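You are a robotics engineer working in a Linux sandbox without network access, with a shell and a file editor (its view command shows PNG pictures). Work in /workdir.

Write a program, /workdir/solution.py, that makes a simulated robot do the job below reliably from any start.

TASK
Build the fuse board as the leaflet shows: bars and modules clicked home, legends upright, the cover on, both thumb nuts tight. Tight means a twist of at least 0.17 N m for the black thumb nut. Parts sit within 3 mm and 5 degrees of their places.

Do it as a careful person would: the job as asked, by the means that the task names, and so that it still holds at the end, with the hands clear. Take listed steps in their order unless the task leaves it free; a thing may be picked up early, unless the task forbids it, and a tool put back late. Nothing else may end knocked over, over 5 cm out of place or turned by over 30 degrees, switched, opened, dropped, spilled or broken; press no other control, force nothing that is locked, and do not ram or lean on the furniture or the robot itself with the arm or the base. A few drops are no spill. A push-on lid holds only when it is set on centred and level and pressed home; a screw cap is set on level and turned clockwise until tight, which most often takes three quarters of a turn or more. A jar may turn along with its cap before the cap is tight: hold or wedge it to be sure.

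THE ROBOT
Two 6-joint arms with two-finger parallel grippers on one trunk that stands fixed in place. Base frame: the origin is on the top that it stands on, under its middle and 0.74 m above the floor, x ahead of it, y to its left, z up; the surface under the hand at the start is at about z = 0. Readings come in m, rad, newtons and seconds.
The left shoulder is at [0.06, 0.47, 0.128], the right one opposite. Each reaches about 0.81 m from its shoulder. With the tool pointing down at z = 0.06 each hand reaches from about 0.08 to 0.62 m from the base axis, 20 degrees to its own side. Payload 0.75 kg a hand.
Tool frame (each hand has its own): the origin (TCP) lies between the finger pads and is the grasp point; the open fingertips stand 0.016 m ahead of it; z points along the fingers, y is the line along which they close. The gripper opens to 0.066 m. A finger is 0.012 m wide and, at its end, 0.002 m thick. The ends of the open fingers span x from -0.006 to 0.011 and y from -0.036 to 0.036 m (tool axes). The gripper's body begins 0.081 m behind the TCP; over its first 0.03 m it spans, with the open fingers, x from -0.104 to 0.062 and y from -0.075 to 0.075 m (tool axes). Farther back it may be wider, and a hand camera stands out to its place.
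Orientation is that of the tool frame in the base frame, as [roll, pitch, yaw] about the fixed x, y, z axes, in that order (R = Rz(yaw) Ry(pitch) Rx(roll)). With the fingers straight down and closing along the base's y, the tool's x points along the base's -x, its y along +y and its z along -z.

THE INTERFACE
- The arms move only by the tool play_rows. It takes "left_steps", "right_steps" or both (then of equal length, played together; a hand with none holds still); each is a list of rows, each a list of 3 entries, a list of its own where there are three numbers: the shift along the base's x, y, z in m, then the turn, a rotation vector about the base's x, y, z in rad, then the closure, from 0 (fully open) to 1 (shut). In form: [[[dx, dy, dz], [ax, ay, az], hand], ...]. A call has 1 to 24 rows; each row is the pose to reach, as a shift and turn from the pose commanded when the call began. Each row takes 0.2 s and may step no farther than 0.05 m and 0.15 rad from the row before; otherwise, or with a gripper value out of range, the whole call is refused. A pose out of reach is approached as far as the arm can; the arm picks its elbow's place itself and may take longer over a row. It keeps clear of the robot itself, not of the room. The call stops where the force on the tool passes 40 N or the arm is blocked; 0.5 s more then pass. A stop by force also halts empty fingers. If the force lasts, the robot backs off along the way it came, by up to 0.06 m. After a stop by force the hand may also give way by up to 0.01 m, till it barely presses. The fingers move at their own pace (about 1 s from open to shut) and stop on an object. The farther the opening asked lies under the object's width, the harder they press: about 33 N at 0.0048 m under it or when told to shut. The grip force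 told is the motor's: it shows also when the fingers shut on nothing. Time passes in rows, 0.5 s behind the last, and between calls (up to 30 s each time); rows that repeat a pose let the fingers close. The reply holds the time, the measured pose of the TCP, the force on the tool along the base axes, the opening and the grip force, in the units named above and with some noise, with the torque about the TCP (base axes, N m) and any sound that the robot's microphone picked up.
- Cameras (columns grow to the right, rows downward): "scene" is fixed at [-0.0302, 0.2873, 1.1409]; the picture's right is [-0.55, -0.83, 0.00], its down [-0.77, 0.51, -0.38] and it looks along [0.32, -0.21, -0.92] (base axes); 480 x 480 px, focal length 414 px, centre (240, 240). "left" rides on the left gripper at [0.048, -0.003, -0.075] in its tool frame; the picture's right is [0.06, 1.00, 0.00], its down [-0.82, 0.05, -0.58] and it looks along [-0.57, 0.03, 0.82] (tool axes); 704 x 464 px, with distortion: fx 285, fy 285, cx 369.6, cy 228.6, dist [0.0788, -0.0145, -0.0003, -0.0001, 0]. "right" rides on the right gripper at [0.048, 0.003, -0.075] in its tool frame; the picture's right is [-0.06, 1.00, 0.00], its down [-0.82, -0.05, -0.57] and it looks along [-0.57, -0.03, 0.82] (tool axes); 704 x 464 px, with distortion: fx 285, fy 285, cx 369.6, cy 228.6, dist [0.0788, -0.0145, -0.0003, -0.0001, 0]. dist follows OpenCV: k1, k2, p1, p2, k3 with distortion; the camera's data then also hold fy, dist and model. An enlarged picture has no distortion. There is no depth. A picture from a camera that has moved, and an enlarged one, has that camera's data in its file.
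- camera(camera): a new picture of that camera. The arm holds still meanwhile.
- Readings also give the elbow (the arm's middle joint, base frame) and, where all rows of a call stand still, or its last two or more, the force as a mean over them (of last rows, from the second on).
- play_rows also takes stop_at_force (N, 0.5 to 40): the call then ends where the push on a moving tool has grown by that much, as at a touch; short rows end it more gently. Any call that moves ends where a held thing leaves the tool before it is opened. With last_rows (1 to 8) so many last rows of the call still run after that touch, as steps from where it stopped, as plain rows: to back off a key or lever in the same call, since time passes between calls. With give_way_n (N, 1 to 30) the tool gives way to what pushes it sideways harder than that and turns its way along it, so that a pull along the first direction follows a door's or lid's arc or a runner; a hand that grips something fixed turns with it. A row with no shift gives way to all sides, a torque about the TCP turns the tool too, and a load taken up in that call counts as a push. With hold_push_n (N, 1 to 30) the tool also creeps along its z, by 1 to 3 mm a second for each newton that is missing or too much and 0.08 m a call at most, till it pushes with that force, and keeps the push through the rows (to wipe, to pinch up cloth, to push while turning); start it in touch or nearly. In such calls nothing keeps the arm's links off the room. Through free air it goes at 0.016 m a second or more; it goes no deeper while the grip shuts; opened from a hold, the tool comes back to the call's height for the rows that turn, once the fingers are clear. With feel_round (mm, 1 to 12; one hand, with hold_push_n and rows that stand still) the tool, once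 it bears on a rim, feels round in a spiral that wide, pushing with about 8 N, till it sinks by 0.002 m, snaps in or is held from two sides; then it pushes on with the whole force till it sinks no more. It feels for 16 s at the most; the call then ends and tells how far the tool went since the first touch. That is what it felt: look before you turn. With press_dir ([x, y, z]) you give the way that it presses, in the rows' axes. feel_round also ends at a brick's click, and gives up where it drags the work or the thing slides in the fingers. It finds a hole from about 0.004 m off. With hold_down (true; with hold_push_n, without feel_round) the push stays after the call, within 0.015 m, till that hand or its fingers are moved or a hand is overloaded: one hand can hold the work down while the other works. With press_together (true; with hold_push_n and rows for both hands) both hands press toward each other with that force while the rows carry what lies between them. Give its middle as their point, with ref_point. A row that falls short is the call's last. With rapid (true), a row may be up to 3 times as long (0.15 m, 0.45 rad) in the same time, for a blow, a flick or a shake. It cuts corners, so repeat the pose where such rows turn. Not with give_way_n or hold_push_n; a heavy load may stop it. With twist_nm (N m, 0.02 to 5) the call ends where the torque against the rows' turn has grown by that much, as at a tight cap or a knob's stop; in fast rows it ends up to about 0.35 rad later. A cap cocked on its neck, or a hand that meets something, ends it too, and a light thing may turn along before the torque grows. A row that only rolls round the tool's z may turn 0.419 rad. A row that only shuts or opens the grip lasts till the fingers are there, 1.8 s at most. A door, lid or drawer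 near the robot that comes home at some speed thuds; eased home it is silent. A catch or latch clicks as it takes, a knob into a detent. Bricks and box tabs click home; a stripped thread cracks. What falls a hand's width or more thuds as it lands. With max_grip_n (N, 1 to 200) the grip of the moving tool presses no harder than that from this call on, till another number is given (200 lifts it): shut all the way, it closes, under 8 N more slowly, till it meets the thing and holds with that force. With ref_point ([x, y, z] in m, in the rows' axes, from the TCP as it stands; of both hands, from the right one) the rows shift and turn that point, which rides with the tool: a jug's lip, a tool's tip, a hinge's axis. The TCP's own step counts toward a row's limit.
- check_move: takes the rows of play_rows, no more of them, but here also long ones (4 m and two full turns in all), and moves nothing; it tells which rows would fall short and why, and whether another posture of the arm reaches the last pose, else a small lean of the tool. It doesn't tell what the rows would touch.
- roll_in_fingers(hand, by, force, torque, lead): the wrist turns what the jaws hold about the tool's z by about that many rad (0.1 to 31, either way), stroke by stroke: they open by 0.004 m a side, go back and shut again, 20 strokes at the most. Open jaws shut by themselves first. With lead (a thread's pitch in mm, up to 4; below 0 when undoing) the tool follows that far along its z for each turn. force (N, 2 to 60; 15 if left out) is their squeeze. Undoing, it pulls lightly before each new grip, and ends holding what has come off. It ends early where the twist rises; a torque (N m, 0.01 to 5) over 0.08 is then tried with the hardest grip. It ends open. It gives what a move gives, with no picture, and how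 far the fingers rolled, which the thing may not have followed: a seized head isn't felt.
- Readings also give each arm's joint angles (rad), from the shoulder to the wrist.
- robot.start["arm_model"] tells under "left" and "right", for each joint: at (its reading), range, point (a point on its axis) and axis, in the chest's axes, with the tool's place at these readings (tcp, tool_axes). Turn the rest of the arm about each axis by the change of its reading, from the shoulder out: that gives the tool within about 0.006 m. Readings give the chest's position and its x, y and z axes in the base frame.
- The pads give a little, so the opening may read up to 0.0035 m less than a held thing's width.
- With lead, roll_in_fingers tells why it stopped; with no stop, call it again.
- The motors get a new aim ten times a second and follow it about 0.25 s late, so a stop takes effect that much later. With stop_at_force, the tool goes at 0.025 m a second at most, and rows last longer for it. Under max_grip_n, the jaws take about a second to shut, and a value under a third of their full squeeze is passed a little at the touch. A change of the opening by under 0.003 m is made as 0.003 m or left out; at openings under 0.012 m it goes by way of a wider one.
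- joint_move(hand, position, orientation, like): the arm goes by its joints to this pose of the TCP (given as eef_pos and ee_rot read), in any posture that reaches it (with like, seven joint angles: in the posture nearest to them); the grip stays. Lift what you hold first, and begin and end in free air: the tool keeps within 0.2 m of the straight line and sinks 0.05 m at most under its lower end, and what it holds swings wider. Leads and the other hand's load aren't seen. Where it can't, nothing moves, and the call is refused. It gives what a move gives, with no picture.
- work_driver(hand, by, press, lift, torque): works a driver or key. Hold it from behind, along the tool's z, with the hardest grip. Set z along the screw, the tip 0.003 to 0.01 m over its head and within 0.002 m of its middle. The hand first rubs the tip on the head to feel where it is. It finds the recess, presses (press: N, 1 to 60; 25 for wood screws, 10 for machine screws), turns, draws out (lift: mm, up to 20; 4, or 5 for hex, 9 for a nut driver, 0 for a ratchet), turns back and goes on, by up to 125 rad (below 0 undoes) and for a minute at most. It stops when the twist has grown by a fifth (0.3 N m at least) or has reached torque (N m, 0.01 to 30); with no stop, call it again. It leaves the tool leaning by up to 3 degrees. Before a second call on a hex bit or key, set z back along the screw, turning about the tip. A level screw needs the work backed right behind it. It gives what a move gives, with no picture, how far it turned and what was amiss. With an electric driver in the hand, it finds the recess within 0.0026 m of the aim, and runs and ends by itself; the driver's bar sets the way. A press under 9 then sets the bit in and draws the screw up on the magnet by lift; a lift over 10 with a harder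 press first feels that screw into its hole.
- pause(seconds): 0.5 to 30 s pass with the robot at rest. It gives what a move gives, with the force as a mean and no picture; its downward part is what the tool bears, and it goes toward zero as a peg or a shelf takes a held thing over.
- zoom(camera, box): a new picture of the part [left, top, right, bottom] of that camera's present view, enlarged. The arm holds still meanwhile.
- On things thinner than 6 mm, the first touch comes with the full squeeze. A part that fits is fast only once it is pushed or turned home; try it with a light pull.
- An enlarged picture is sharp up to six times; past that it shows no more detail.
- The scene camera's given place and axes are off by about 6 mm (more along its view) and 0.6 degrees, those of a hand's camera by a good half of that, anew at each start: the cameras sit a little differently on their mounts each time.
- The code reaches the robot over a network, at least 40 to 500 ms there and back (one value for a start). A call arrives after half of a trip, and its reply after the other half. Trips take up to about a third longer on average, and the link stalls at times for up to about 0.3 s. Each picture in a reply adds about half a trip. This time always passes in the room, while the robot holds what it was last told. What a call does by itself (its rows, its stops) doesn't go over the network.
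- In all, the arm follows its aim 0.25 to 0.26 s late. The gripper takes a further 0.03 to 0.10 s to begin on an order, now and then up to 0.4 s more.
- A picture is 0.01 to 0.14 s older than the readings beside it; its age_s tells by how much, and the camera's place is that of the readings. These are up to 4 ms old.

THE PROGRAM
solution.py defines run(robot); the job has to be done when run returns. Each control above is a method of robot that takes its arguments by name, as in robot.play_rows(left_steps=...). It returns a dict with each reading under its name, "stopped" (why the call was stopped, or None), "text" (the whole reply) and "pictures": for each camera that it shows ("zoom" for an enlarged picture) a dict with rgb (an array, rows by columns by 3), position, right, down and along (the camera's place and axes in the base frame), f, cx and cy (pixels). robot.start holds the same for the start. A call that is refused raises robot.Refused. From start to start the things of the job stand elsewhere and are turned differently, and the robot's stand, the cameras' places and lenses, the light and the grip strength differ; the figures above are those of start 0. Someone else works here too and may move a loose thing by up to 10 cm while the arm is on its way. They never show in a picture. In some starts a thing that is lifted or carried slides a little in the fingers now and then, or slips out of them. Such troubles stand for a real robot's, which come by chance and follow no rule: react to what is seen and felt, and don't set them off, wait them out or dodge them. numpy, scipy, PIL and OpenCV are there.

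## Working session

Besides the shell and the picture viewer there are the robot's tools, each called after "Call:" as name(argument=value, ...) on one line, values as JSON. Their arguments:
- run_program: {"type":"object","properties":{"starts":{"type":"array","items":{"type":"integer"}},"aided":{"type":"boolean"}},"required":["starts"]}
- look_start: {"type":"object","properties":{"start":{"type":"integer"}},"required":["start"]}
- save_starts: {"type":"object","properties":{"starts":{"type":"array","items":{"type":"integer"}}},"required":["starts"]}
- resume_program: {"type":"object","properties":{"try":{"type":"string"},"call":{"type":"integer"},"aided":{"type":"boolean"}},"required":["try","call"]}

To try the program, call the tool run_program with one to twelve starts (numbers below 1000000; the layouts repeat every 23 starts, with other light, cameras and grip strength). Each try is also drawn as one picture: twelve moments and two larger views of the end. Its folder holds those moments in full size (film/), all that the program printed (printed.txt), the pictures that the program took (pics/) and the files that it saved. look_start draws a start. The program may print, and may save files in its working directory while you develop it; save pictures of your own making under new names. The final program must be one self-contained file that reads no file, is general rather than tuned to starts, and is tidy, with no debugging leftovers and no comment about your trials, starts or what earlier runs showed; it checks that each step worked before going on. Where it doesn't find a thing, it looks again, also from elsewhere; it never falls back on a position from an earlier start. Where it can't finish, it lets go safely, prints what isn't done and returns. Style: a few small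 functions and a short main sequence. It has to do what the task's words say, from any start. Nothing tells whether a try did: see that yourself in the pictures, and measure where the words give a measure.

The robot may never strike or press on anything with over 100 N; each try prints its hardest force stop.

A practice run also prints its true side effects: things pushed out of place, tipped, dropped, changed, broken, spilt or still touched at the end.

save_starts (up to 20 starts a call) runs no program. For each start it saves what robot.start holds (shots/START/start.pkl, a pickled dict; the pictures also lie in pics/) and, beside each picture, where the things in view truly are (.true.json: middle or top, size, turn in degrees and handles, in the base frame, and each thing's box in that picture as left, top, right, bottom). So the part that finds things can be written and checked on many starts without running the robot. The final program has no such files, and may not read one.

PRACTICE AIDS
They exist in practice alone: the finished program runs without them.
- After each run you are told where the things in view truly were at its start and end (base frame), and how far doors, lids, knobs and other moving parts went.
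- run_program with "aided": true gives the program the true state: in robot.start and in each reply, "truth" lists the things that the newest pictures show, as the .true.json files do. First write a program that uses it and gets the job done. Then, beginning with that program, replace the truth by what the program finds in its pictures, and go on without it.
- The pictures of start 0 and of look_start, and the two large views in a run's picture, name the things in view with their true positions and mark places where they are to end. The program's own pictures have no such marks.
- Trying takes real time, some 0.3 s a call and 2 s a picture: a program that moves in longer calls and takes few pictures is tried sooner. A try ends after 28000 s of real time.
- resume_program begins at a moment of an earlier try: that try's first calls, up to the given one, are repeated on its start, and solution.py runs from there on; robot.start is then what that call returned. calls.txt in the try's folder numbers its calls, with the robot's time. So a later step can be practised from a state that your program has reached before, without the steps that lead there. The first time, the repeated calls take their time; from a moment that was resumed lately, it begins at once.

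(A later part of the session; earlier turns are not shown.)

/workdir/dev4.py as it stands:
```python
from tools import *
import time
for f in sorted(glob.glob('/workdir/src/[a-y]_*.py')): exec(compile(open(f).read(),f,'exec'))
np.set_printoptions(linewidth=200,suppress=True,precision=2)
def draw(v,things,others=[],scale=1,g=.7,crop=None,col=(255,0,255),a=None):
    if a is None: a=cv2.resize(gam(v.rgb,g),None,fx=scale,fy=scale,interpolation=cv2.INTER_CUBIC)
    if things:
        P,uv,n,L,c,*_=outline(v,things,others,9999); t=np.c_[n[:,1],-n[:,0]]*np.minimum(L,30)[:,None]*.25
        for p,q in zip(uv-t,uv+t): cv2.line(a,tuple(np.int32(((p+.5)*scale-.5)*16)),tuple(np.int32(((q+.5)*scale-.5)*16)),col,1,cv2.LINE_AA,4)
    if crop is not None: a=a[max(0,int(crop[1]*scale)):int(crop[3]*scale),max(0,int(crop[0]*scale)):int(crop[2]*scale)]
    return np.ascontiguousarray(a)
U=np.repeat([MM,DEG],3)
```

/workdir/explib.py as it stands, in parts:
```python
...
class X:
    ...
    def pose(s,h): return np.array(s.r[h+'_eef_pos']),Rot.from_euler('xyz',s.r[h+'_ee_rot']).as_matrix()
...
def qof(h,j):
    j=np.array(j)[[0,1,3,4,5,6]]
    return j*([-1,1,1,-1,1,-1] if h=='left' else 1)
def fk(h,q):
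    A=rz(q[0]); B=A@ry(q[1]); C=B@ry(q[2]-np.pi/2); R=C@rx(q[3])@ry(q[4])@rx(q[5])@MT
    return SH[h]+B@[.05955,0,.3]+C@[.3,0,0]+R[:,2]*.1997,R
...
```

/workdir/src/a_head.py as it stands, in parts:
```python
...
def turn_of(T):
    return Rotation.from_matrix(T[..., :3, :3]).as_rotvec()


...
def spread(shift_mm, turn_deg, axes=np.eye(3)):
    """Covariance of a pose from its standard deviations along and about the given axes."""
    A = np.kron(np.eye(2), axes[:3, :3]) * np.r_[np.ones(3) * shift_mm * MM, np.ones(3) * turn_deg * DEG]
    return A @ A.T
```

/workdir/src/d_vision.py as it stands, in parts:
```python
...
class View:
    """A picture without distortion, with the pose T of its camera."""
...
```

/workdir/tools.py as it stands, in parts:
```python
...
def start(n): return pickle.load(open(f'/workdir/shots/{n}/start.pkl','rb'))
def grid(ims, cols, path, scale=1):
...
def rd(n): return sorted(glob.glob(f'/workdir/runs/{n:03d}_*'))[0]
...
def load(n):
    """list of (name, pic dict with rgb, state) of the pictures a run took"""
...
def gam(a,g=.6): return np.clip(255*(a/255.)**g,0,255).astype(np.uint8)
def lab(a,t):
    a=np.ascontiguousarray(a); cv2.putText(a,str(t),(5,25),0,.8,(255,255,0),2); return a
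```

View /workdir/start0/pics/000_scene.png

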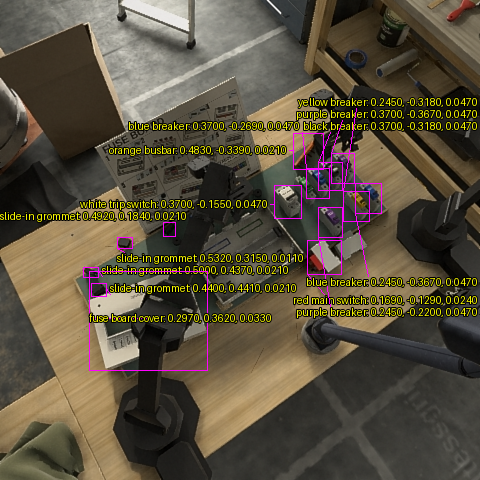

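```bash
cd /workdir; cat dev1.py dev3.py exp.py; sed -n 1,99p dev2.py | cut -c1-220 | tail -60; ls runs/009_start13 runs/009_start13/pics | head -80; cat shots/13/pics/000_scene.true.json | head -c 1500
```

```text
from tools import *; from models0 import *
def mount(par,s,h):
    S=shapes(par); g=np.arange(-10,10.1,.7)*MM; G=np.array([[x,y,z] for x in g for y in g for z in g[::2]])
    v=View(s['pictures'][h]); v.T=inv(tool(s,h))@v.T; v.ok[270:]=0; v.ok[:,:190]=0; v.ok[:,550:]=0
    v.T[:3,3]-=slide(v,S['finger'],np.eye(4),G); T=v.T.copy(); return T
def stations(run,st,par):
    D=load(run); M={h:mount(par,start(st),h) for h in('left','right')}; out=[]
    for d in D:
        if d['cam']=='scene': continue
        v=View(d); v.id=(run,d['id']); v.state=d['state']; v.hand=d['cam']; v.M=M[d['cam']]
        v.T=tool(d['state'],d['cam'])@v.M; v.T0=v.T.copy(); v.w=d['state'][d['cam']+'_grip_width']*1000
        if d['kind']=='zoom': out[-1].append(v)
        else: out.append([v])
    for vs in out:
        F=fingermask(vs[0].w)
        for v in vs:
            for V in F.verts:
                C=app(inv(v.M),V); cv2.fillConvexPoly(v.ok,cv2.convexHull(v.px(C).clip(-3000,3000).astype(np.int32)),0) if C[:,2].min()>.003 else None
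            if v is vs[0]:
                c=v.px(app(inv(v.M),np.array([[20,-v.w/2,-40],[20,v.w/2,-40]])*MM)); y=int(c[:,1].min())-25
                v.ok[y:,:max(0,int(c[0,0])+30)]=0; v.ok[y:,int(c[1,0])-30:]=0
    return out
def allstations(par,camfile):
    A=stations(4,13,par)+stations(5,20,par)+stations(7,13,par); C={c[0][0]:c[0][1] for c in camfile}
    out=[]
    for vs in A:
        if vs[0].id in C:
            for v in vs: v.T=C[vs[0].id].copy()
            out.append(vs)
    return out
from dev2 import *; import explib as E
from scipy.optimize import least_squares
np.set_printoptions(linewidth=200,suppress=True,precision=2)
def FK(h,q): return pose(*E.fk(h,q))
CAL={'left':np.array([21.6,-5.1,9.8,-45.9,-8.5,-1,-.8,.4,1.9,-4.6,-5.7,-.1,-3,4.6,.7])/1000,'right':np.array([2.2,-.3,1.8,-14.4,-12,-25.4,-.8,-.1,-.4,-2.3,-2,-2.8,-4.1,6.7,-.8])/1000}
def calib(vs):
    v=vs[0]; h=v.hand; x=CAL[h]; q=E.qof(h,v.state[h+'_joint angles']); F=tool(v.state,h)
    T=shifted(F@inv(FK(h,q))@FK(h,q+x[:6])@pose(x[6:9],rot(x[9:12])),x[12:15])
    for u in vs: u.T=T@v.M
    return vs
B=yawpose([.305,.045,.009],-90)
class A:
    def __init__(s,x,h): s.x,s.h=x,h; s.q=None
    def home(s,p,R):
        s.x.call('joint_move',hand=s.h,position=list(p),orientation=list(Rot.from_matrix(R).as_euler('xyz'))); s.q=ik(s.h,np.array(p),R); s.note('home')
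    def note(s,tag): s.x.log[-1]['qc']=s.q.copy(); s.x.log[-1]['tag']=tag; s.x.log[-1]['hand']=s.h; s.x.log[-1]['real']=time.time()
    def rows(s,Q,tag='',**k):
        while len(Q):
            a=fk(s.h,s.q); ch=Q[:24]; Q=Q[24:]
            r=s.x.call('play_rows',**{s.h+'_steps':[[list(fk(s.h,q)[0]-a[0]),list(Rot.from_matrix(fk(s.h,q)[1]@a[1].T).as_rotvec()),s.x.g[s.h]] for q in ch]},**k)
            s.q=np.array(ch[-1]); s.note(tag)
            if r['stopped']: print('stopped',r['text']); return
    def to(s,q1,tag='',tail=()):
        q0=s.q; T=np.linspace(0,1,101); P=[fk(s.h,q0+(q1-q0)*t) for t in T]; keep=[0]
        for i in range(1,101):
            a=P[keep[-1]]
            if i==100 or np.linalg.norm(P[i+1][0]-a[0])>.045 or Rot.from_matrix(P[i+1][1]@a[1].T).magnitude()>.14: keep.append(i)
        s.rows([q0+(q1-q0)*T[i] for i in keep[1:]]+[q1+d for d in tail],tag)
    def view(s,pt,yaw,tilt,dist,size=0,ang=15):
        R=Rz(yaw)@Ry(-tilt)@DOWN
        ray=R@np.array([-np.sin(np.radians(ang)),0,np.cos(np.radians(ang))])
        p=np.array(pt)-ray*dist-R@CAM[s.h]; q=ik(s.h,p,R)
        if q is None or abs(q[5])>3 or q[4]>2.1: print('unreach',pt,yaw,tilt); return False
        s.to(q,'view'); r=s.x.cam(s.h)
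        if size: zoom_at(s.x,s.h,r['pictures'][s.h],pt,size)
        return True
def run(robot):
    x=X(robot); t0=time.time(); rng=np.random.default_rng(0)
    try:
        L,R=A(x,'left'),A(x,'right')
        R.home([.3,-.35,.25],DOWN); L.home([.3,.15,.18],Rz(-45)@DOWN)
        for k in range(14):
            L.view([.29+rng.uniform(-.03,.03),.1+rng.uniform(-.05,.05),.02],rng.uniform(-150,40),rng.uniform(-15,30),rng.uniform(.2,.3))
        for pt,yaw,tilt,d,sz in (([.305,.345,.04],0,25,.3,.36),([.305,.345,.04],-90,40,.3,.36),([.305,.345,.04],-150,20,.3,.36),([.26,.26,.04],-40,30,.22,.16),([.35,.43,.04],60,40,.22,.16),([.305,.345,.04],-90,-10,.3,.3),
                  ([.55,.1,.12],-30,75,.38,0),([.55,.05,.12],-60,60,.38,.5),([.44,.17,.015],-60,20,.22,.16),([.44,.17,.015],-20,35,.22,.16),([.4,.35,0],0,10,.4,0),([.4,.35,0],-45,15,.4,0)):
            L.view(pt,yaw,tilt,d,sz)
        L.to(ik('left',np.array([.3,.45,.25]),DOWN))
        for k in range(14):
            R.view([.29+rng.uniform(-.03,.03),-.03+rng.uniform(-.05,.05),.02],rng.uniform(-30,150),rng.uniform(-5,35),rng.uniform(.22,.3))
        for pt,yaw,tilt,d,sz in (([.55,0,.12],30,75,.38,0),([.55,0.05,.12],60,60,.38,.5),([.3,-.27,0],0,10,.4,0),([.3,-.27,0],45,15,.4,0)):
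            R.view(pt,yaw,tilt,d,sz)
        # press tests
        def show(a,t):
            r=x.r; h=a.h; print(t,r['t'],r['stopped'],np.round((np.array(r[h+'_eef_pos'])-fk(h,a.q)[0])*1000,1),r[h+'_eef_pos'],r[h+'_contact_force'],r[h+'_ft_torque'],np.round((a.q-qof(h,r[h+'_joint angles']))*1000))
        R.to(ik('right',np.array([.3,-.3,.25]),DOWN))
        x.g['left']=1
        P=np.array([.305,.045,.04]); L.to(ik('left',P+[0,0,.2],Rz(-50)@DOWN)); L.to(ik('left',P+[0,0,.015],Rz(-50)@DOWN)); show(L,'hover')
        for dz in (5,0,-5,-10,-15,-20,-25,-30,-35):
            q=ik('left',P+[0,0,dz/1000],Rz(-50)@DOWN); L.rows([q,q],'press'); show(L,dz); x.cam('left')
        L.home(P+[0,0,.03],Rz(-50)@DOWN); show(L,'home')
        r=x.call('play_rows',left_steps=[[[0,0,-.01*i],[0,0,0],1] for i in range(1,7)],stop_at_force=10); show(L,'stop10'); print(r['text'][:400])
        r=x.call('play_rows',left_steps=[[[0,0,0],[0,0,0],1]]*5,hold_push_n=25); show(L,'hold25'); print(r['text'][:400])
        r=x.call('play_rows',left_steps=[[[0,0,0],[0,0,0],1]]*2); show(L,'still')
        r=x.call('play_rows',left_steps=[[[0,0,.04],[0,0,0],1]]*2); show(L,'up40')
        L.home(P+[0,0,.15],Rz(-50)@DOWN)
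        # hands together
        x.g['left']=.65; L.to(ik('left',np.array([.3,.05,.2]),Rx(-45)@DOWN)); show(L,'L'); x.g['right']=.5
        for d in (.1,.06,.04,.02,.0):
            R.to(ik('right',np.array([.34,.05-d*.7,.2+d*.7]),Rx(45)@Rz(0)@DOWN)); show(R,d); print(x.r['text'][-200:]); x.cam('right')
        x.cam('left'); x.cam('scene')
    finally:
        x.save(); print(time.time()-t0,x.r['t'])
    if crop is not None: a=a[max(0,int(crop[1]*scale)):int(crop[3]*scale),max(0,int(crop[0]*scale)):int(crop[2]*scale)]
    return np.ascontiguousarray(a)
def dparams(par,kind,sh,free):
    E=sh.edges; k,a,b,t=E[:,12].astype(int),E[:,13].astype(int),E[:,14].astype(int),E[:,15:16]
    base=[np.asarray(v,float) for v,c in KIND[kind](NS(par))]; off=np.cumsum([0]+[len(v) for v in base])[k]; V0=np.vstack(base); out={}
    for j,name in enumerate(free):
        q=dict(par); q[name]+=1; dV=(np.vstack([v for v,c in KIND[kind](NS(q))])-V0)*MM
        if np.abs(dV).max()>0: out[j]=dV[off+a]*(1-t)+dV[off+b]*t
    return out
def bundle(par,stations,objs,free,blurs,camprior=(.005,.02),pprior=.5):
    for blur in blurs:
        S={o[0]:shp(par,o[0]) for o in objs}; DP={k:dparams(par,k,S[k],free) for k in S}
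        nc,no,npar=len(stations)*6,len(objs)*6,len(free); rows=[]
        for si,(views,use) in enumerate(stations):
            for v in views:
                for oi in use:
                    kind,T=objs[oi][:2]; sh=S[kind]
                    if kind=='table': continue
                    P,uv,n,L,con,LL,i=outline(v,[(sh,T)],[(S[objs[j][0]],objs[j][1]) for j in use if j!=oi],1500)
                    if len(i)<3: continue
                    bl=blur*(v.f/285)**.6; pk,of,tr=edge_peaks(v,uv,n,L,con,int(3*bl+2))
                    s=pk*np.exp(-.5*(of/bl)**2); j=s.argmax(1); r=np.arange(len(j)); off=of[r,j]; s=s[r,j]; w=s/(s+.3)*tr*np.minimum(LL,20)/20
                    C=apply(inv(v.T),P); g=np.c_[n,-(n*C[:,:2]).sum(1)/C[:,2]]*v.f/C[:,2:]; go=g@(inv(v.T)@T)[:3,:3]
                    J=np.c_[-g,-np.cross(C,g),go,np.cross(sh.edges[i,:3],go)]; cols=list(range(si*6,si*6+6))+list(range(nc+oi*6,nc+oi*6+6))
                    for j,d in DP[kind].items(): J=np.c_[J,(d[i]*go).sum(1)]; cols.append(nc+no+j)
                    rows.append((J,np.array(cols),off,w,bl))
        d=np.zeros(nc+no+npar)
        pr=np.r_[np.tile([camprior[0]]*3+[camprior[1]]*3,len(stations)),np.concatenate([o[2] for o in objs]),[pprior]*npar]**-2.
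        for _ in range(4):
            A=np.diag(pr); b=np.zeros(len(d)); ss=sw=0
            for J,c,off,w,bl in rows:
                r=off-J@d[c]; W=w/(1+(r/bl)**2)**2*4; A[np.ix_(c,c)]+=J.T@(J*W[:,None]); b[c]+=J.T@(W*off); ss+=(W*r*r).sum(); sw+=W.sum()
            d=np.linalg.solve(A,b)
        for si,(views,use) in enumerate(stations):
            for v in views: v.T=v.T@pose(d[si*6:si*6+3],rot(d[si*6+3:si*6+6]))
        for oi,o in enumerate(objs): o[1]=o[1]@pose(d[nc+oi*6:nc+oi*6+3],rot(d[nc+oi*6+3:nc+oi*6+6]))
        for j,name in enumerate(free): par[name]+=d[nc+no+j]
    print('rms %.3f weight %.0f'%(np.sqrt(ss/sw),sw))
    sd=np.sqrt(np.diag(np.linalg.inv(A)))[nc+no:]
    print(' '.join('%s=%.2f%s'%(n,par[n],'(%.2f)'%s if s>.1 else '') for n,s in zip(free,sd)))
def modulep(p,wide=False,lever='k',col='c'):
    a,n,l=(p.Ma,p.Mna,p.Mla) if wide else (p.ma,p.mna,p.mla)
    foot=np.vstack([block(-a,a,p.mf,p.mb_,p.mfc,p.mz0),block(-a+p.mfx,a-p.mfx,p.mf+p.mfy,p.mb_,0,.01)])
    o=[(block(-a,a,-p.mb_,p.mb_,p.mz0,p.mz1),'w'),(foot,'w'),(m(foot,1,-1),'w'),(block(-n,n,-p.mn,p.mn,p.mz1,p.mz2),col)]
    o+=[(disc(x,y,p.msr,p.mz1,p.mz1+.2,12),'h') for x in((-9,9) if wide else (0,)) for y in(-p.msy,p.msy)]*(lever is not None)
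    return o+[(block(-l,l,p.ml0,p.ml1,p.mz2,76),lever)]*(lever is not None)
for c in('red','white'): KIND[c]=lambda p,c=c:modulep(p,True,'k',c)
for c in('black','purple','yellow','blue','green'): KIND[c]=lambda p,c=c:modulep(p,False,'w' if c=='black' else 'k',c)
KIND['grey']=lambda p:modulep(p,False,None,'grey')
def grommetp(p):
    pl=prism(0,[(p.gg,p.gh),(p.gb,p.gh),(p.gb,0),(p.gg+p.gfy,0),(p.gg,p.gfz)],-p.ga,p.ga)
    return [(pl,'k'),(m(pl,1,-1),'k'),(prism(1,[(-p.gc,p.gh),(p.gc,p.gh),(p.gc,p.gz+p.gcz),(p.gc-p.gcx,p.gz),(-p.gc+p.gcx,p.gz),(-p.gc,p.gz+p.gcz)],-p.gg,p.gg),'k')]
KIND['grommet']=grommetp
def barp(p,c): return [(np.vstack([block(-p.ba,p.ba,-p.bb,p.bb,p.bc,p.bh),block(-p.ba+p.bcx,p.ba-p.bcx,-p.bb+p.bcy,p.bb-p.bcy,0,.01)]),c),(block(-p.bsa,p.bsa,-p.bsb,p.bsb,p.bh,p.bsh),'y')]
KIND['bluebar']=lambda p:barp(p,'blue'); KIND['greenbar']=lambda p:barp(p,'green')
KIND['busbar']=lambda p:[(block(-p.ua,p.ua,-p.ub,p.ub,0,p.uh),'o')]+[(block(i*p.ut-p.uw,i*p.ut+p.uw,p.ub,p.uy2,p.uz,p.uz2),'u') for i in range(-4,5)]
KIND['nut']=lambda p:[(disc(0,0,p.nr,0,p.nh,12),'k'),(disc(0,0,p.ni,p.nh,p.nh+.05,12),'h')]
NEW=dict(mfc=2,mfx=1,mfy=2,msr=3,msy=32,gfy=1.5,gfz=3,gcz=1.5,gcx=1.5,bcx=1.2,bcy=1.2,ub=3,uy2=22,uz=12,uz2=13.5)
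KIND['busbar']=lambda p:[(block(-p.ua,p.ua,-p.ub,p.ub,0,p.uh),'o')]+[(block(i*p.ut-p.uw+p.uo,i*p.ut+p.uw+p.uo,p.ub,p.uy2,p.uz,p.uz2),'u') for i in range(-4,5)]
NEW['uo']=0
runs/009_start13:
calls.txt
film
film.png
log.pkl
pics
printed.txt
solution.py

runs/009_start13/pics:
000_left.json
000_left.png
000_right.json
000_right.png
000_scene.json
000_scene.png
005_left.json
005_left.png
007_left.json
007_left.png
010_left.json
010_left.png
012_left.json
012_left.png
014_left.json
014_left.png
017_left.json
017_left.png
021_left.json
021_left.png
024_left.json
024_left.png
026_left.json
026_left.png
028_left.json
028_left.png
031_left.json
031_left.png
033_left.json
033_left.png
036_left.json
036_left.png
040_left.json
040_left.png
042_left.json
042_left.png
043_zoom.json
043_zoom.png
046_left.json
046_left.png
047_zoom.json
047_zoom.png
049_left.json
049_left.png
050_zoom.json
050_zoom.png
053_left.json
053_left.png
054_zoom.json
054_zoom.png
056_left.json
056_left.png
057_zoom.json
057_zoom.png
060_left.json
060_left.png
061_zoom.json
061_zoom.png
065_left.json
065_left.png
068_left.json
068_left.png
069_zoom.json
069_zoom.png
071_left.json
071_left.png
072_zoom.json
072_zoom.png
074_left.json
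074_left.png
{"time_s": 0.0, "things": [{"name": "slide-in grommet", "centre": [0.435, 0.395, 0.021], "size": [0.034, 0.012, 0.025], "yaw": 147.0, "tilt": 0, "foot_top_z": [0.009, 0.034], "box": [77, 304, 87, 325]}, {"name": "slide-in grommet", "centre": [0.432, 0.442, 0.021], "size": [0.034, 0.012, 0.025], "yaw": -9.0, "tilt": 0, "foot_top_z": [0.009, 0.034], "box": [57, 320, 73, 339]}, {"name": "slide-in grommet", "centre": [0.522, 0.34, 0.019], "size": [0.034, 0.012, 0.025], "yaw": 149.0, "tilt": 27, "foot_top_z": [0.0, 0.038], "box": [69, 267, 81, 285]}, {"name": "slide-in grommet", "centre": [0.448, 0.231, 0.021], "size": [0.034, 0.012, 0.025], "yaw": 23.0, "tilt": 0, "foot_top_z": [0.009, 0.034], "box": [127, 255, 145, 270]}, {"name": "orange busbar", "centre": [0.402, -0.413, 0.021], "size": [0.18, 0.025, 0.024], "yaw": 174.0, "tilt": 0, "foot_top_z": [0.009, 0.033], "box": [296, 103, 350, 144]}, {"name": "fuse board cover", "centre": [0.305, 0.345, 0.033], "size": [0.27, 0.19, 0.047], "yaw": -90.0, "tilt": 0, "foot_top_z": [0.009, 0.056], "box": [59, 262, 224, 413]}, {"name": "blue neutral bar", "centre": [0.485, 0.046, 0.016], "size": [0.076, 0.014, 0.024], "yaw": 73.0, "tilt": 90, "foot_top_z": [0.009, 0.023], "box": [166, 197, 198, 219]}, {"name": "green earth bar", "centre": [0.432, 0.013, 0.016], "size": [0.076, 0.014, 0.024], "yaw": -95.0, "tilt": 90, "foot_top_z": [0.009, 0.023], "box": [193, 200, 213, 220]}, {"name": "red main switch", "centre": [0.245, -0.155, 0.047], "si
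```

```bash
cd /workdir; cat > t20.py <<'E'
from dev4 import *
D=load(9)
ims=[lab(gam(d['rgb'],.8),d['id']) for d in D if d['kind']!='scene']
ids=[d['id'] for d in D]; print(ids)
sel=[d for d in D if d['id'] in (5,14,43,54,68,69,72,74,76,77)]
print([ (d['id'],d['kind']) for d in D][28:])
grid([lab(gam(d['rgb'],.8),d['id']) for d in sel[:6]],2,'v/a.png')
E
OMP_NUM_THREADS=1 python t20.py
```

```text
[5, 7, 10, 12, 14, 17, 21, 24, 26, 28, 31, 33, 36, 40, 42, 43, 46, 47, 49, 50, 53, 54, 56, 57, 60, 61, 65, 68, 69, 71, 72, 74, 75, 78, 80, 84, 86, 89, 91, 93, 96, 98, 100, 103, 107, 109, 112, 114, 116, 119, 120, 122, 124, 130, 132, 135, 137, 139, 141, 143, 145, 147, 158, 160, 162, 164, 166, 167, 168]
[(69, 'zoom'), (71, 'left'), (72, 'zoom'), (74, 'left'), (75, 'zoom'), (78, 'left'), (80, 'left'), (84, 'right'), (86, 'right'), (89, 'right'), (91, 'right'), (93, 'right'), (96, 'right'), (98, 'right'), (100, 'right'), (103, 'right'), (107, 'right'), (109, 'right'), (112, 'right'), (114, 'right'), (116, 'right'), (119, 'right'), (120, 'zoom'), (122, 'right'), (124, 'right'), (130, 'left'), (132, 'left'), (135, 'left'), (137, 'left'), (139, 'left'), (141, 'left'), (143, 'left'), (145, 'left'), (147, 'left'), (158, 'right'), (160, 'right'), (162, 'right'), (164, 'right'), (166, 'right'), (167, 'left'), (168, 'scene')]
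```

View /workdir/v/a.png

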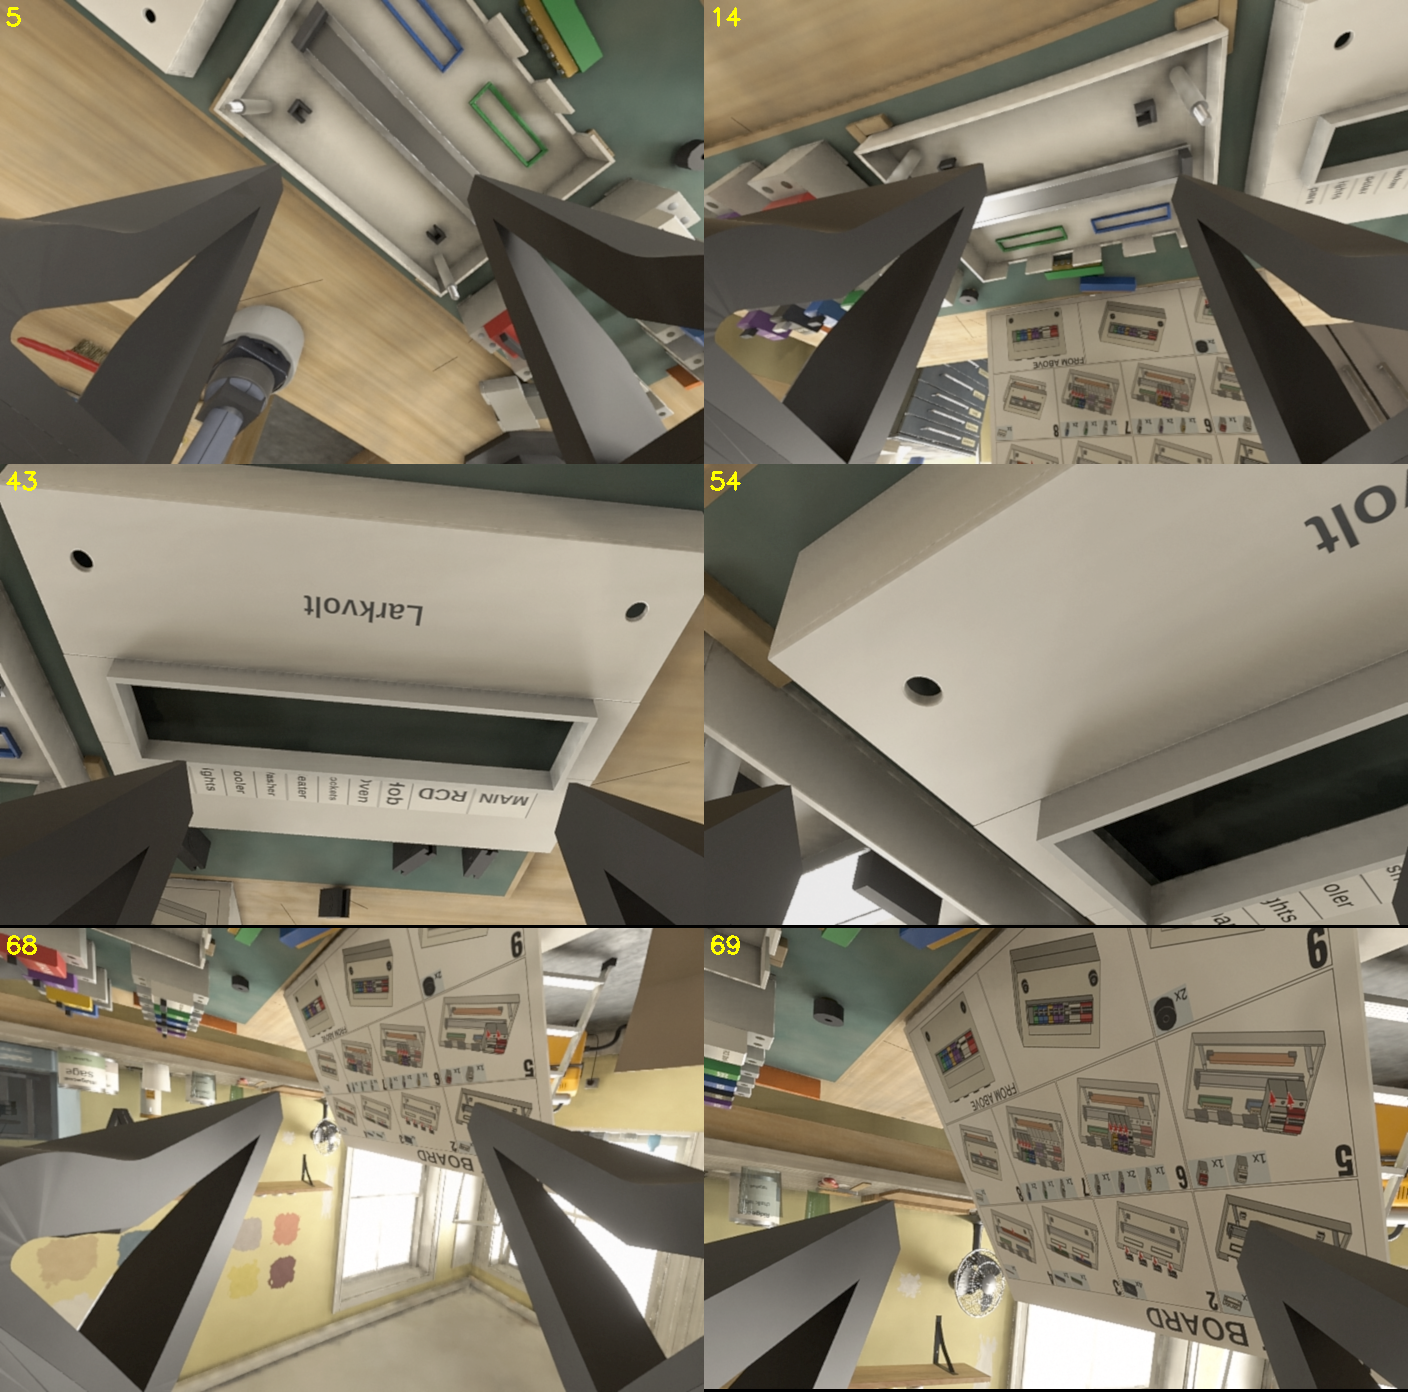

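```bash
cd /workdir; cat t17.py | cut -c1-260; grep -n "def slide" -A14 vis0.py | cut -c1-220; python - <<'E'
from tools import *
s=start(0)
print([k for k in s])
for h in ('left','right'):
    m=s['arm_model'][h]; print(h,[ (np.round(j['range'],3).tolist()) for j in m['joints']] if 'joints' in m else m)
print({k:v for k,v in s['pictures']['left'].items() if k!='rgb'})
L=pickle.load(open(rd(9)+'/log.pkl','rb'))
seen=set()
for n in (4,5,6,7,8,9):
  for l in pickle.load(open(rd(n)+'/log.pkl','rb')):
    if l['name']=='play_rows':
        for h in('left','right'):
            if h+'_steps' in l['args']: seen.add((l['args'][h+'_steps'][-1][2],l['r'][h+'_grip_width']))
print(sorted(seen))
print([ (n,np.round(start(n)['left_eef_pos'],2).tolist(),np.round(start(n)['right_eef_pos'],2).tolist()) for n in range(0,23,3)])
print(L[-5]['r'] if 'left_eef_pos' in L[-5]['r'] else L[-4]['r'])
E
```

```text
from dev3 import *
par=pickle.load(open('par5.pkl','rb')); par.update(nr=12,nh=12,ni=3.2)
K={vs[0].id[1]:calib(conv(vs)) for vs in dev1.stations(9,13,par)}
oth=[(shp(par,'mat'),B),(shp(par,'table'),B),(shp(par,'box'),B)]
for i in (71,74):
    vs=K[i]; F=vs[0].T@inv(vs[0].M)
    _,cov,sh=place_camera(vs,[(shp(par,'box'),B)],oth[:2],F,spread(1.5,.3))
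N=yawpose([.474,.187,.009],0)
N,cov,sh=fit(K[71]+K[74],[(shp(par,'nut'),N)],oth,N,spread([4,4,.01],[.01,.01,10])); print(N[:3,3]*1000,sh)
objs=[['nut',N,FLAT],['box',B,FIX],['table',B,FIX]]
bundle(par,[(K[i],[0,1,2]) for i in (71,74)],objs,'nr nh ni'.split(),[4,3,2,2,1.5,1.5,1,1,.7,.7,.5,.5],pprior=1)
grid([lab(draw(K[i][-1],[(shp(par,'nut'),objs[0][1])],scale=2,crop=(400,150,704,420)),i) for i in (71,74)],3,'v/a.png',1)
# busbar
K2={vs[1].id:conv(vs) for vs in dev1.stations(5,20,par)+dev1.stations(7,13,par) if len(vs)>1}
O=[o for o in pickle.load(open('parts0.pkl','rb')) if o[1]=='busbar']; par.update(uz=0,uz2=1.5,uo=0); S=[]
for i,k,T in O:
    F=T@pose([0,0,.012]); F2,cov,s=fit(K2[i],[(shp(par,'busbar'),T)],oth[:2],F,spread(5,4)); print(i,s); S.append([k,F2@pose([0,0,-.012]),FREE])
bundle(par,[(K2[o[0]],[i,len(S)]) for i,o in enumerate(O)],S+[['table',B,FIX]],'ub uh uw uy2 uz uz2 ut'.split(),[2,2,1.5,1.5,1,1,.7,.7,.5,.5],camprior=(1e-7,1e-7))
grid([lab(draw(K2[o[0]][1],[(shp(par,'busbar'),s[1])]),o[0]) for o,s in zip(O,S)],3,'v/b.png',.8)
['stopped', 'text', 't', 'left_eef_pos', 'left_ee_rot', 'left_contact_force', 'left_ft_torque', 'left_grip_width', 'left_grasp_force', 'left_joint angles', 'left_elbow', 'right_eef_pos', 'right_ee_rot', 'right_contact_force', 'right_ft_torque', 'right_grip_width', 'right_grasp_force', 'right_joint angles', 'right_elbow', 'chest position', 'chest axes', 'pictures', 'arm_model']
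left {'at': [0.94824, 0.50562, 0.0, 0.8683, 0.0007, 1.78495, 0.94248], 'range': [[-3.05433, 3.05433], [-1.81514, 1.22173], [0.0, 0.0], [0.03491, 3.10669], [-3.05433, 3.05433], [-1.8326, 2.19911], [-3.05433, 3.05433]], 'point': [[0.06, 0.47, -0.048], [0.06, 0.47, 0.0], [0.06, 0.47, 0.0], [0.1751, 0.3096, 0.2336], [0.2895, 0.1503, 0.2727], [0.3467, 0.0706, 0.2923], [0.3455, 0.072, 0.1876]], 'axis': [[0.0, 0.0, -1.0], [0.8124, 0.5831, 0.0], [0.0, 0.0, 0.0], [0.8124, 0.5831, 0.0], [-0.5719, 0.7967, -0.1955], [0.8125, 0.583, -0.0007], [0.0107, -0.0138, 0.9998]], 'slides': [False, False, False, False, False, False, False], 'tcp': [0.3446, 0.0733, 0.0926], 'tool_axes': [[-0.9999, 0.005, 0.01], [0.0051, 0.9999, 0.0137], [-0.0099, 0.0138, -0.9999]]}
right {'at': [0.59655, -0.0082, 0.0, 1.59994, -0.00035, 1.56469, 0.59254], 'range': [[-3.05433, 3.05433], [-1.81514, 1.22173], [0.0, 0.0], [0.03491, 3.10669], [-3.05433, 3.05433], [-1.8326, 2.19911], [-3.05433, 3.05433]], 'point': [[0.06, -0.47, -0.048], [0.06, -0.47, 0.0], [0.06, -0.47, 0.0], [0.1072, -0.4379, 0.3005], [0.2726, -0.3256, 0.2964], [0.3553, -0.2694, 0.2943], [0.3541, -0.2703, 0.1895]], 'axis': [[0.0, 0.0, 1.0], [-0.5619, 0.8272, 0.0], [0.0, 0.0, 0.0], [-0.5619, 0.8272, 0.0], [0.8271, 0.5617, -0.0208], [-0.5619, 0.8272, -0.0003], [-0.012, -0.0085, -0.9999]], 'slides': [False, False, False, False, False, False, False], 'tcp': [0.353, -0.2711, 0.0945], 'tool_axes': [[-0.9999, -0.0033, 0.0112], [-0.0034, 1.0, -0.0085], [-0.0112, -0.0085, -0.9999]]}
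{'position': array([0.2966, 0.07  , 0.2948]), 'right': array([-0.0555,  0.9983,  0.0154]), 'down': array([0.8225, 0.037 , 0.5675]), 'along': array([ 0.566 ,  0.0442, -0.8232]), 'f': 285.0, 'cx': 369.6, 'cy': 228.6, 'fy': 285.0, 'dist': array([ 0.0788, -0.0145, -0.0003, -0.0001,  0.    ]), 'model': 'radial', 'age_s': 0.022}
[(0, 0.0656), (0, 0.0658), (0, 0.0659), (0, 0.066), (0.2, 0.053), (0.4, 0.04), (0.5, 0.033), (0.6, 0.026), (0.65, 0.023), (0.8, 0.013), (1, 0.0), (1, 0.0001), (1, 0.0002), (1, 0.0003)]
[(0, [0.34, 0.07, 0.22], [0.35, -0.27, 0.22]), (3, [0.35, 0.06, 0.22], [0.37, -0.2, 0.22]), (6, [0.34, 0.08, 0.22], [0.31, -0.17, 0.25]), (9, [0.39, 0.62, 0.21], [0.37, -0.3, 0.22]), (12, [0.34, 0.1, 0.22], [0.3, -0.18, 0.29]), (15, [0.29, 0.02, 0.22], [0.28, -0.22, 0.32]), (18, [0.34, 0.09, 0.26], [0.35, -0.22, 0.22]), (21, [0.35, 0.03, 0.22], [0.37, -0.35, 0.3])]
{'stopped': None, 'text': "t: 187.9\nleft_eef_pos: [0.2997, 0.0491, 0.1868]\nleft_ee_rot: [-2.38, -0.018, 3.136]\nleft_contact_force: [2.6, -3.3, 0.1]\nleft_ft_torque: [0.07, 0.02, -0.1]\nleft_grip_width: 0.023\nleft_grasp_force: 0.1\nleft_joint angles: [0.862, 0.093, 0.0, 1.784, 0.71, 0.787, 0.471]\nleft_elbow: [0.1171, 0.4039, 0.4207]\nright_eef_pos: [0.3352, 0.0256, 0.1591]\nright_ee_rot: [2.276, -0.244, -2.334]\nright_contact_force: [-7.0, -6.7, -1.5]\nright_ft_torque: [0.05, -0.12, -0.15]\nright_grip_width: 0.033\nright_grasp_force: 0.1\nright_joint angles: [0.794, 0.979, 0.0, 0.461, 0.901, 1.822, 0.279]\nright_elbow: [0.258, -0.269, 0.2459]\nright joints allow a turn about the tool's z of: [2.793, -3.316]\nchest position: [-0.0001, 0.0001, 0.1281]\nchest axes: [[1.0, 0.0, 0.0], [0.0, 1.0, 0.0], [0.0, 0.0, 1.0]]\nstops so far: 2, the hardest at 47 N", 't': 187.9, 'left_eef_pos': [0.2997, 0.0491, 0.1868],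 'left_ee_rot': [-2.38, -0.018, 3.136], 'left_contact_force': [2.6, -3.3, 0.1], 'left_ft_torque': [0.07, 0.02, -0.1], 'left_grip_width': 0.023, 'left_grasp_force': 0.1, 'left_joint angles': [0.862, 0.093, 0.0, 1.784, 0.71, 0.787, 0.471], 'left_elbow': [0.1171, 0.4039, 0.4207], 'right_eef_pos': [0.3352, 0.0256, 0.1591], 'right_ee_rot': [2.276, -0.244, -2.334], 'right_contact_force': [-7.0, -6.7, -1.5], 'right_ft_torque': [0.05, -0.12, -0.15], 'right_grip_width': 0.033, 'right_grasp_force': 0.1, 'right_joint angles': [0.794, 0.979, 0.0, 0.461, 0.901, 1.822, 0.279], 'right_elbow': [0.258, -0.269, 0.2459], "right joints allow a turn about the tool's z of": [2.793, -3.316], 'chest position': [-0.0001, 0.0001, 0.1281], 'chest axes': [[1.0, 0.0, 0.0], [0.0, 1.0, 0.0], [0.0, 0.0, 1.0]], 'stops so far': '2, the hardest at 47 N'}
```

```bash
cd /workdir; grep -n "def slide" -A14 *.py | cut -c1-200 | head -20; cat > t21.py <<'E'
from dev4 import *
import explib as E
# mount from finger tips by plain fit, on start pictures and on run pictures
def tipfit(pics,given):
    vs=[]
    for p in pics:
        v=View(p); v.T=given.copy(); vs.append(v)
    T,cov,sh=fit(vs,[(FINGERTIPS,np.eye(4))],[],np.eye(4),spread(3,.01),rounds=4)
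    return T[:3,3]*1000,sh
for run,st in((9,13),(5,20)):
  s=start(st); D=load(run)
  for h in('left','right'):
    given=inv(pose(*E.fk(h,E.qof(h,s[h+'_joint angles']))))@View(s['pictures'][h]).T
    print(h,given[:3,3]*1000,turn_of(given)/DEG)
    print(' start',*tipfit([s['pictures'][h]],given))
    P=[d for d in D if d['cam']==h and d['state'][h+'_grip_width']>.065]
    R=[d for d in P if d['kind']!='zoom']
    for d in R[:6]: print('  ',d['id'],*tipfit([d],given))
    if R: print('  all',*tipfit(R[:6],given),*tipfit(R[6:12] or R,given))
E
OMP_NUM_THREADS=1 python t21.py
```

```text
models0.py:112:def slide(v,sh,T,D):
models0.py-113-    C,uv,n,L=trace(v,sh,T,visible(v,sh,T)); maps=edge_maps(v); o=np.round(np.arctan2(n[:,1],n[:,0])/np.pi*8).astype(int)%8
models0.py-114-    u=np.round(v.px(C[None]+(D@v.T[:3,:3])[:,None])).astype(int); H,W=v.ok.shape
models0.py-115-    S=maps[o,u[...,1].clip(0,H-1),u[...,0].clip(0,W-1)]@np.minimum(L,12)
models0.py-116-    return D[S.argmax()]
models0.py-117-def silhouette_only(sh):
models0.py-118-    sh.smooth[:]=True; return sh
models0.py-119-_shapes=shapes
models0.py-120-def shapes(par,step=3):
models0.py-121-    S=_shapes(par,step)
models0.py-122-    for k in S:
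models0.py-123-        if k.startswith('finger'):
models0.py-124-            S[k]=Shape(KIND[k](NS(par)),1); S[k].smooth[:]=True
models0.py-125-    return S
left [ 48.75  -3.49 -73.64] [-28.06 -26.43  83.6 ]
 start [0.38 1.81 1.56] 0.39087109567772876
   5 [0.4  1.83 1.53] 0.3779010081096735
   7 [0.41 1.83 1.38] 0.3877584415635527
   10 [0.43 1.84 1.4 ] 0.3743035912238725
   12 [0.44 1.82 1.39] 0.383146540092046
   14 [0.4  1.82 1.48] 0.3771496503616462
   17 [0.41 1.82 1.44] 0.3873077852763219
  all [0.41 1.82 1.44] 0.38101186775941864 [0.41 1.83 1.45] 0.3850827986273203
right [ 49.07   1.8  -75.14] [-26.88 -28.56  90.25]
 start [ 0.66  2.6  -1.92] 0.36295816243409734
   84 [ 0.76  2.6  -2.17] 0.3770554419262212
   86 [ 0.63  2.62 -1.84] 0.3614755120776927
   89 [ 0.65  2.62 -1.91] 0.37336581132901153
   91 [ 0.71  2.64 -2.2 ] 0.36203830805801207
   93 [ 0.77  2.58 -2.1 ] 0.3578349718496436
   96 [ 0.71  2.6  -1.8 ] 0.3637823109590724
  all [ 0.71  2.62 -2.2 ] 0.3680354472903914 [ 0.71  2.62 -2.11] 0.3586608591513213
left [ 48.    -2.55 -74.14] [-28.13 -26.43  83.56]
 start [-2.26  2.21  1.06] 0.42979239553084286
   4 [-2.27  2.23  1.04] 0.4270010646051269
   8 [-2.29  2.24  1.16] 0.43148642355452743
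   12 [-2.27  2.26  1.11] 0.4148185916498001
   17 [-2.31  2.24  1.18] 0.4222017227032051
   21 [-2.26  2.26  1.03] 0.41330197643861627
   26 [-2.27  2.22  1.05] 0.4218422788264938
  all [-2.28  2.25  1.1 ] 0.42231979145068943 [-2.3   2.25  1.12] 0.4164534237658646
right [ 48.88   3.17 -75.18] [-26.9  -28.46  90.28]
 start [ 0.03  0.48 -1.72] 0.39096128393453145
   85 [ 0.01  0.48 -1.58] 0.39303444705709994
   87 [-0.04  0.47 -1.3 ] 0.40271162724077475
   90 [ 0.    0.45 -1.58] 0.3810617439994289
   92 [-0.04  0.45 -1.17] 0.38856815839363124
   96 [-0.04  0.49 -1.36] 0.40011565880432554
   99 [ 0.    0.49 -1.57] 0.4002917772140243
  all [-0.01  0.47 -1.48] 0.3958635255586869 [-0.02  0.49 -1.44] 0.3904049853597028
```

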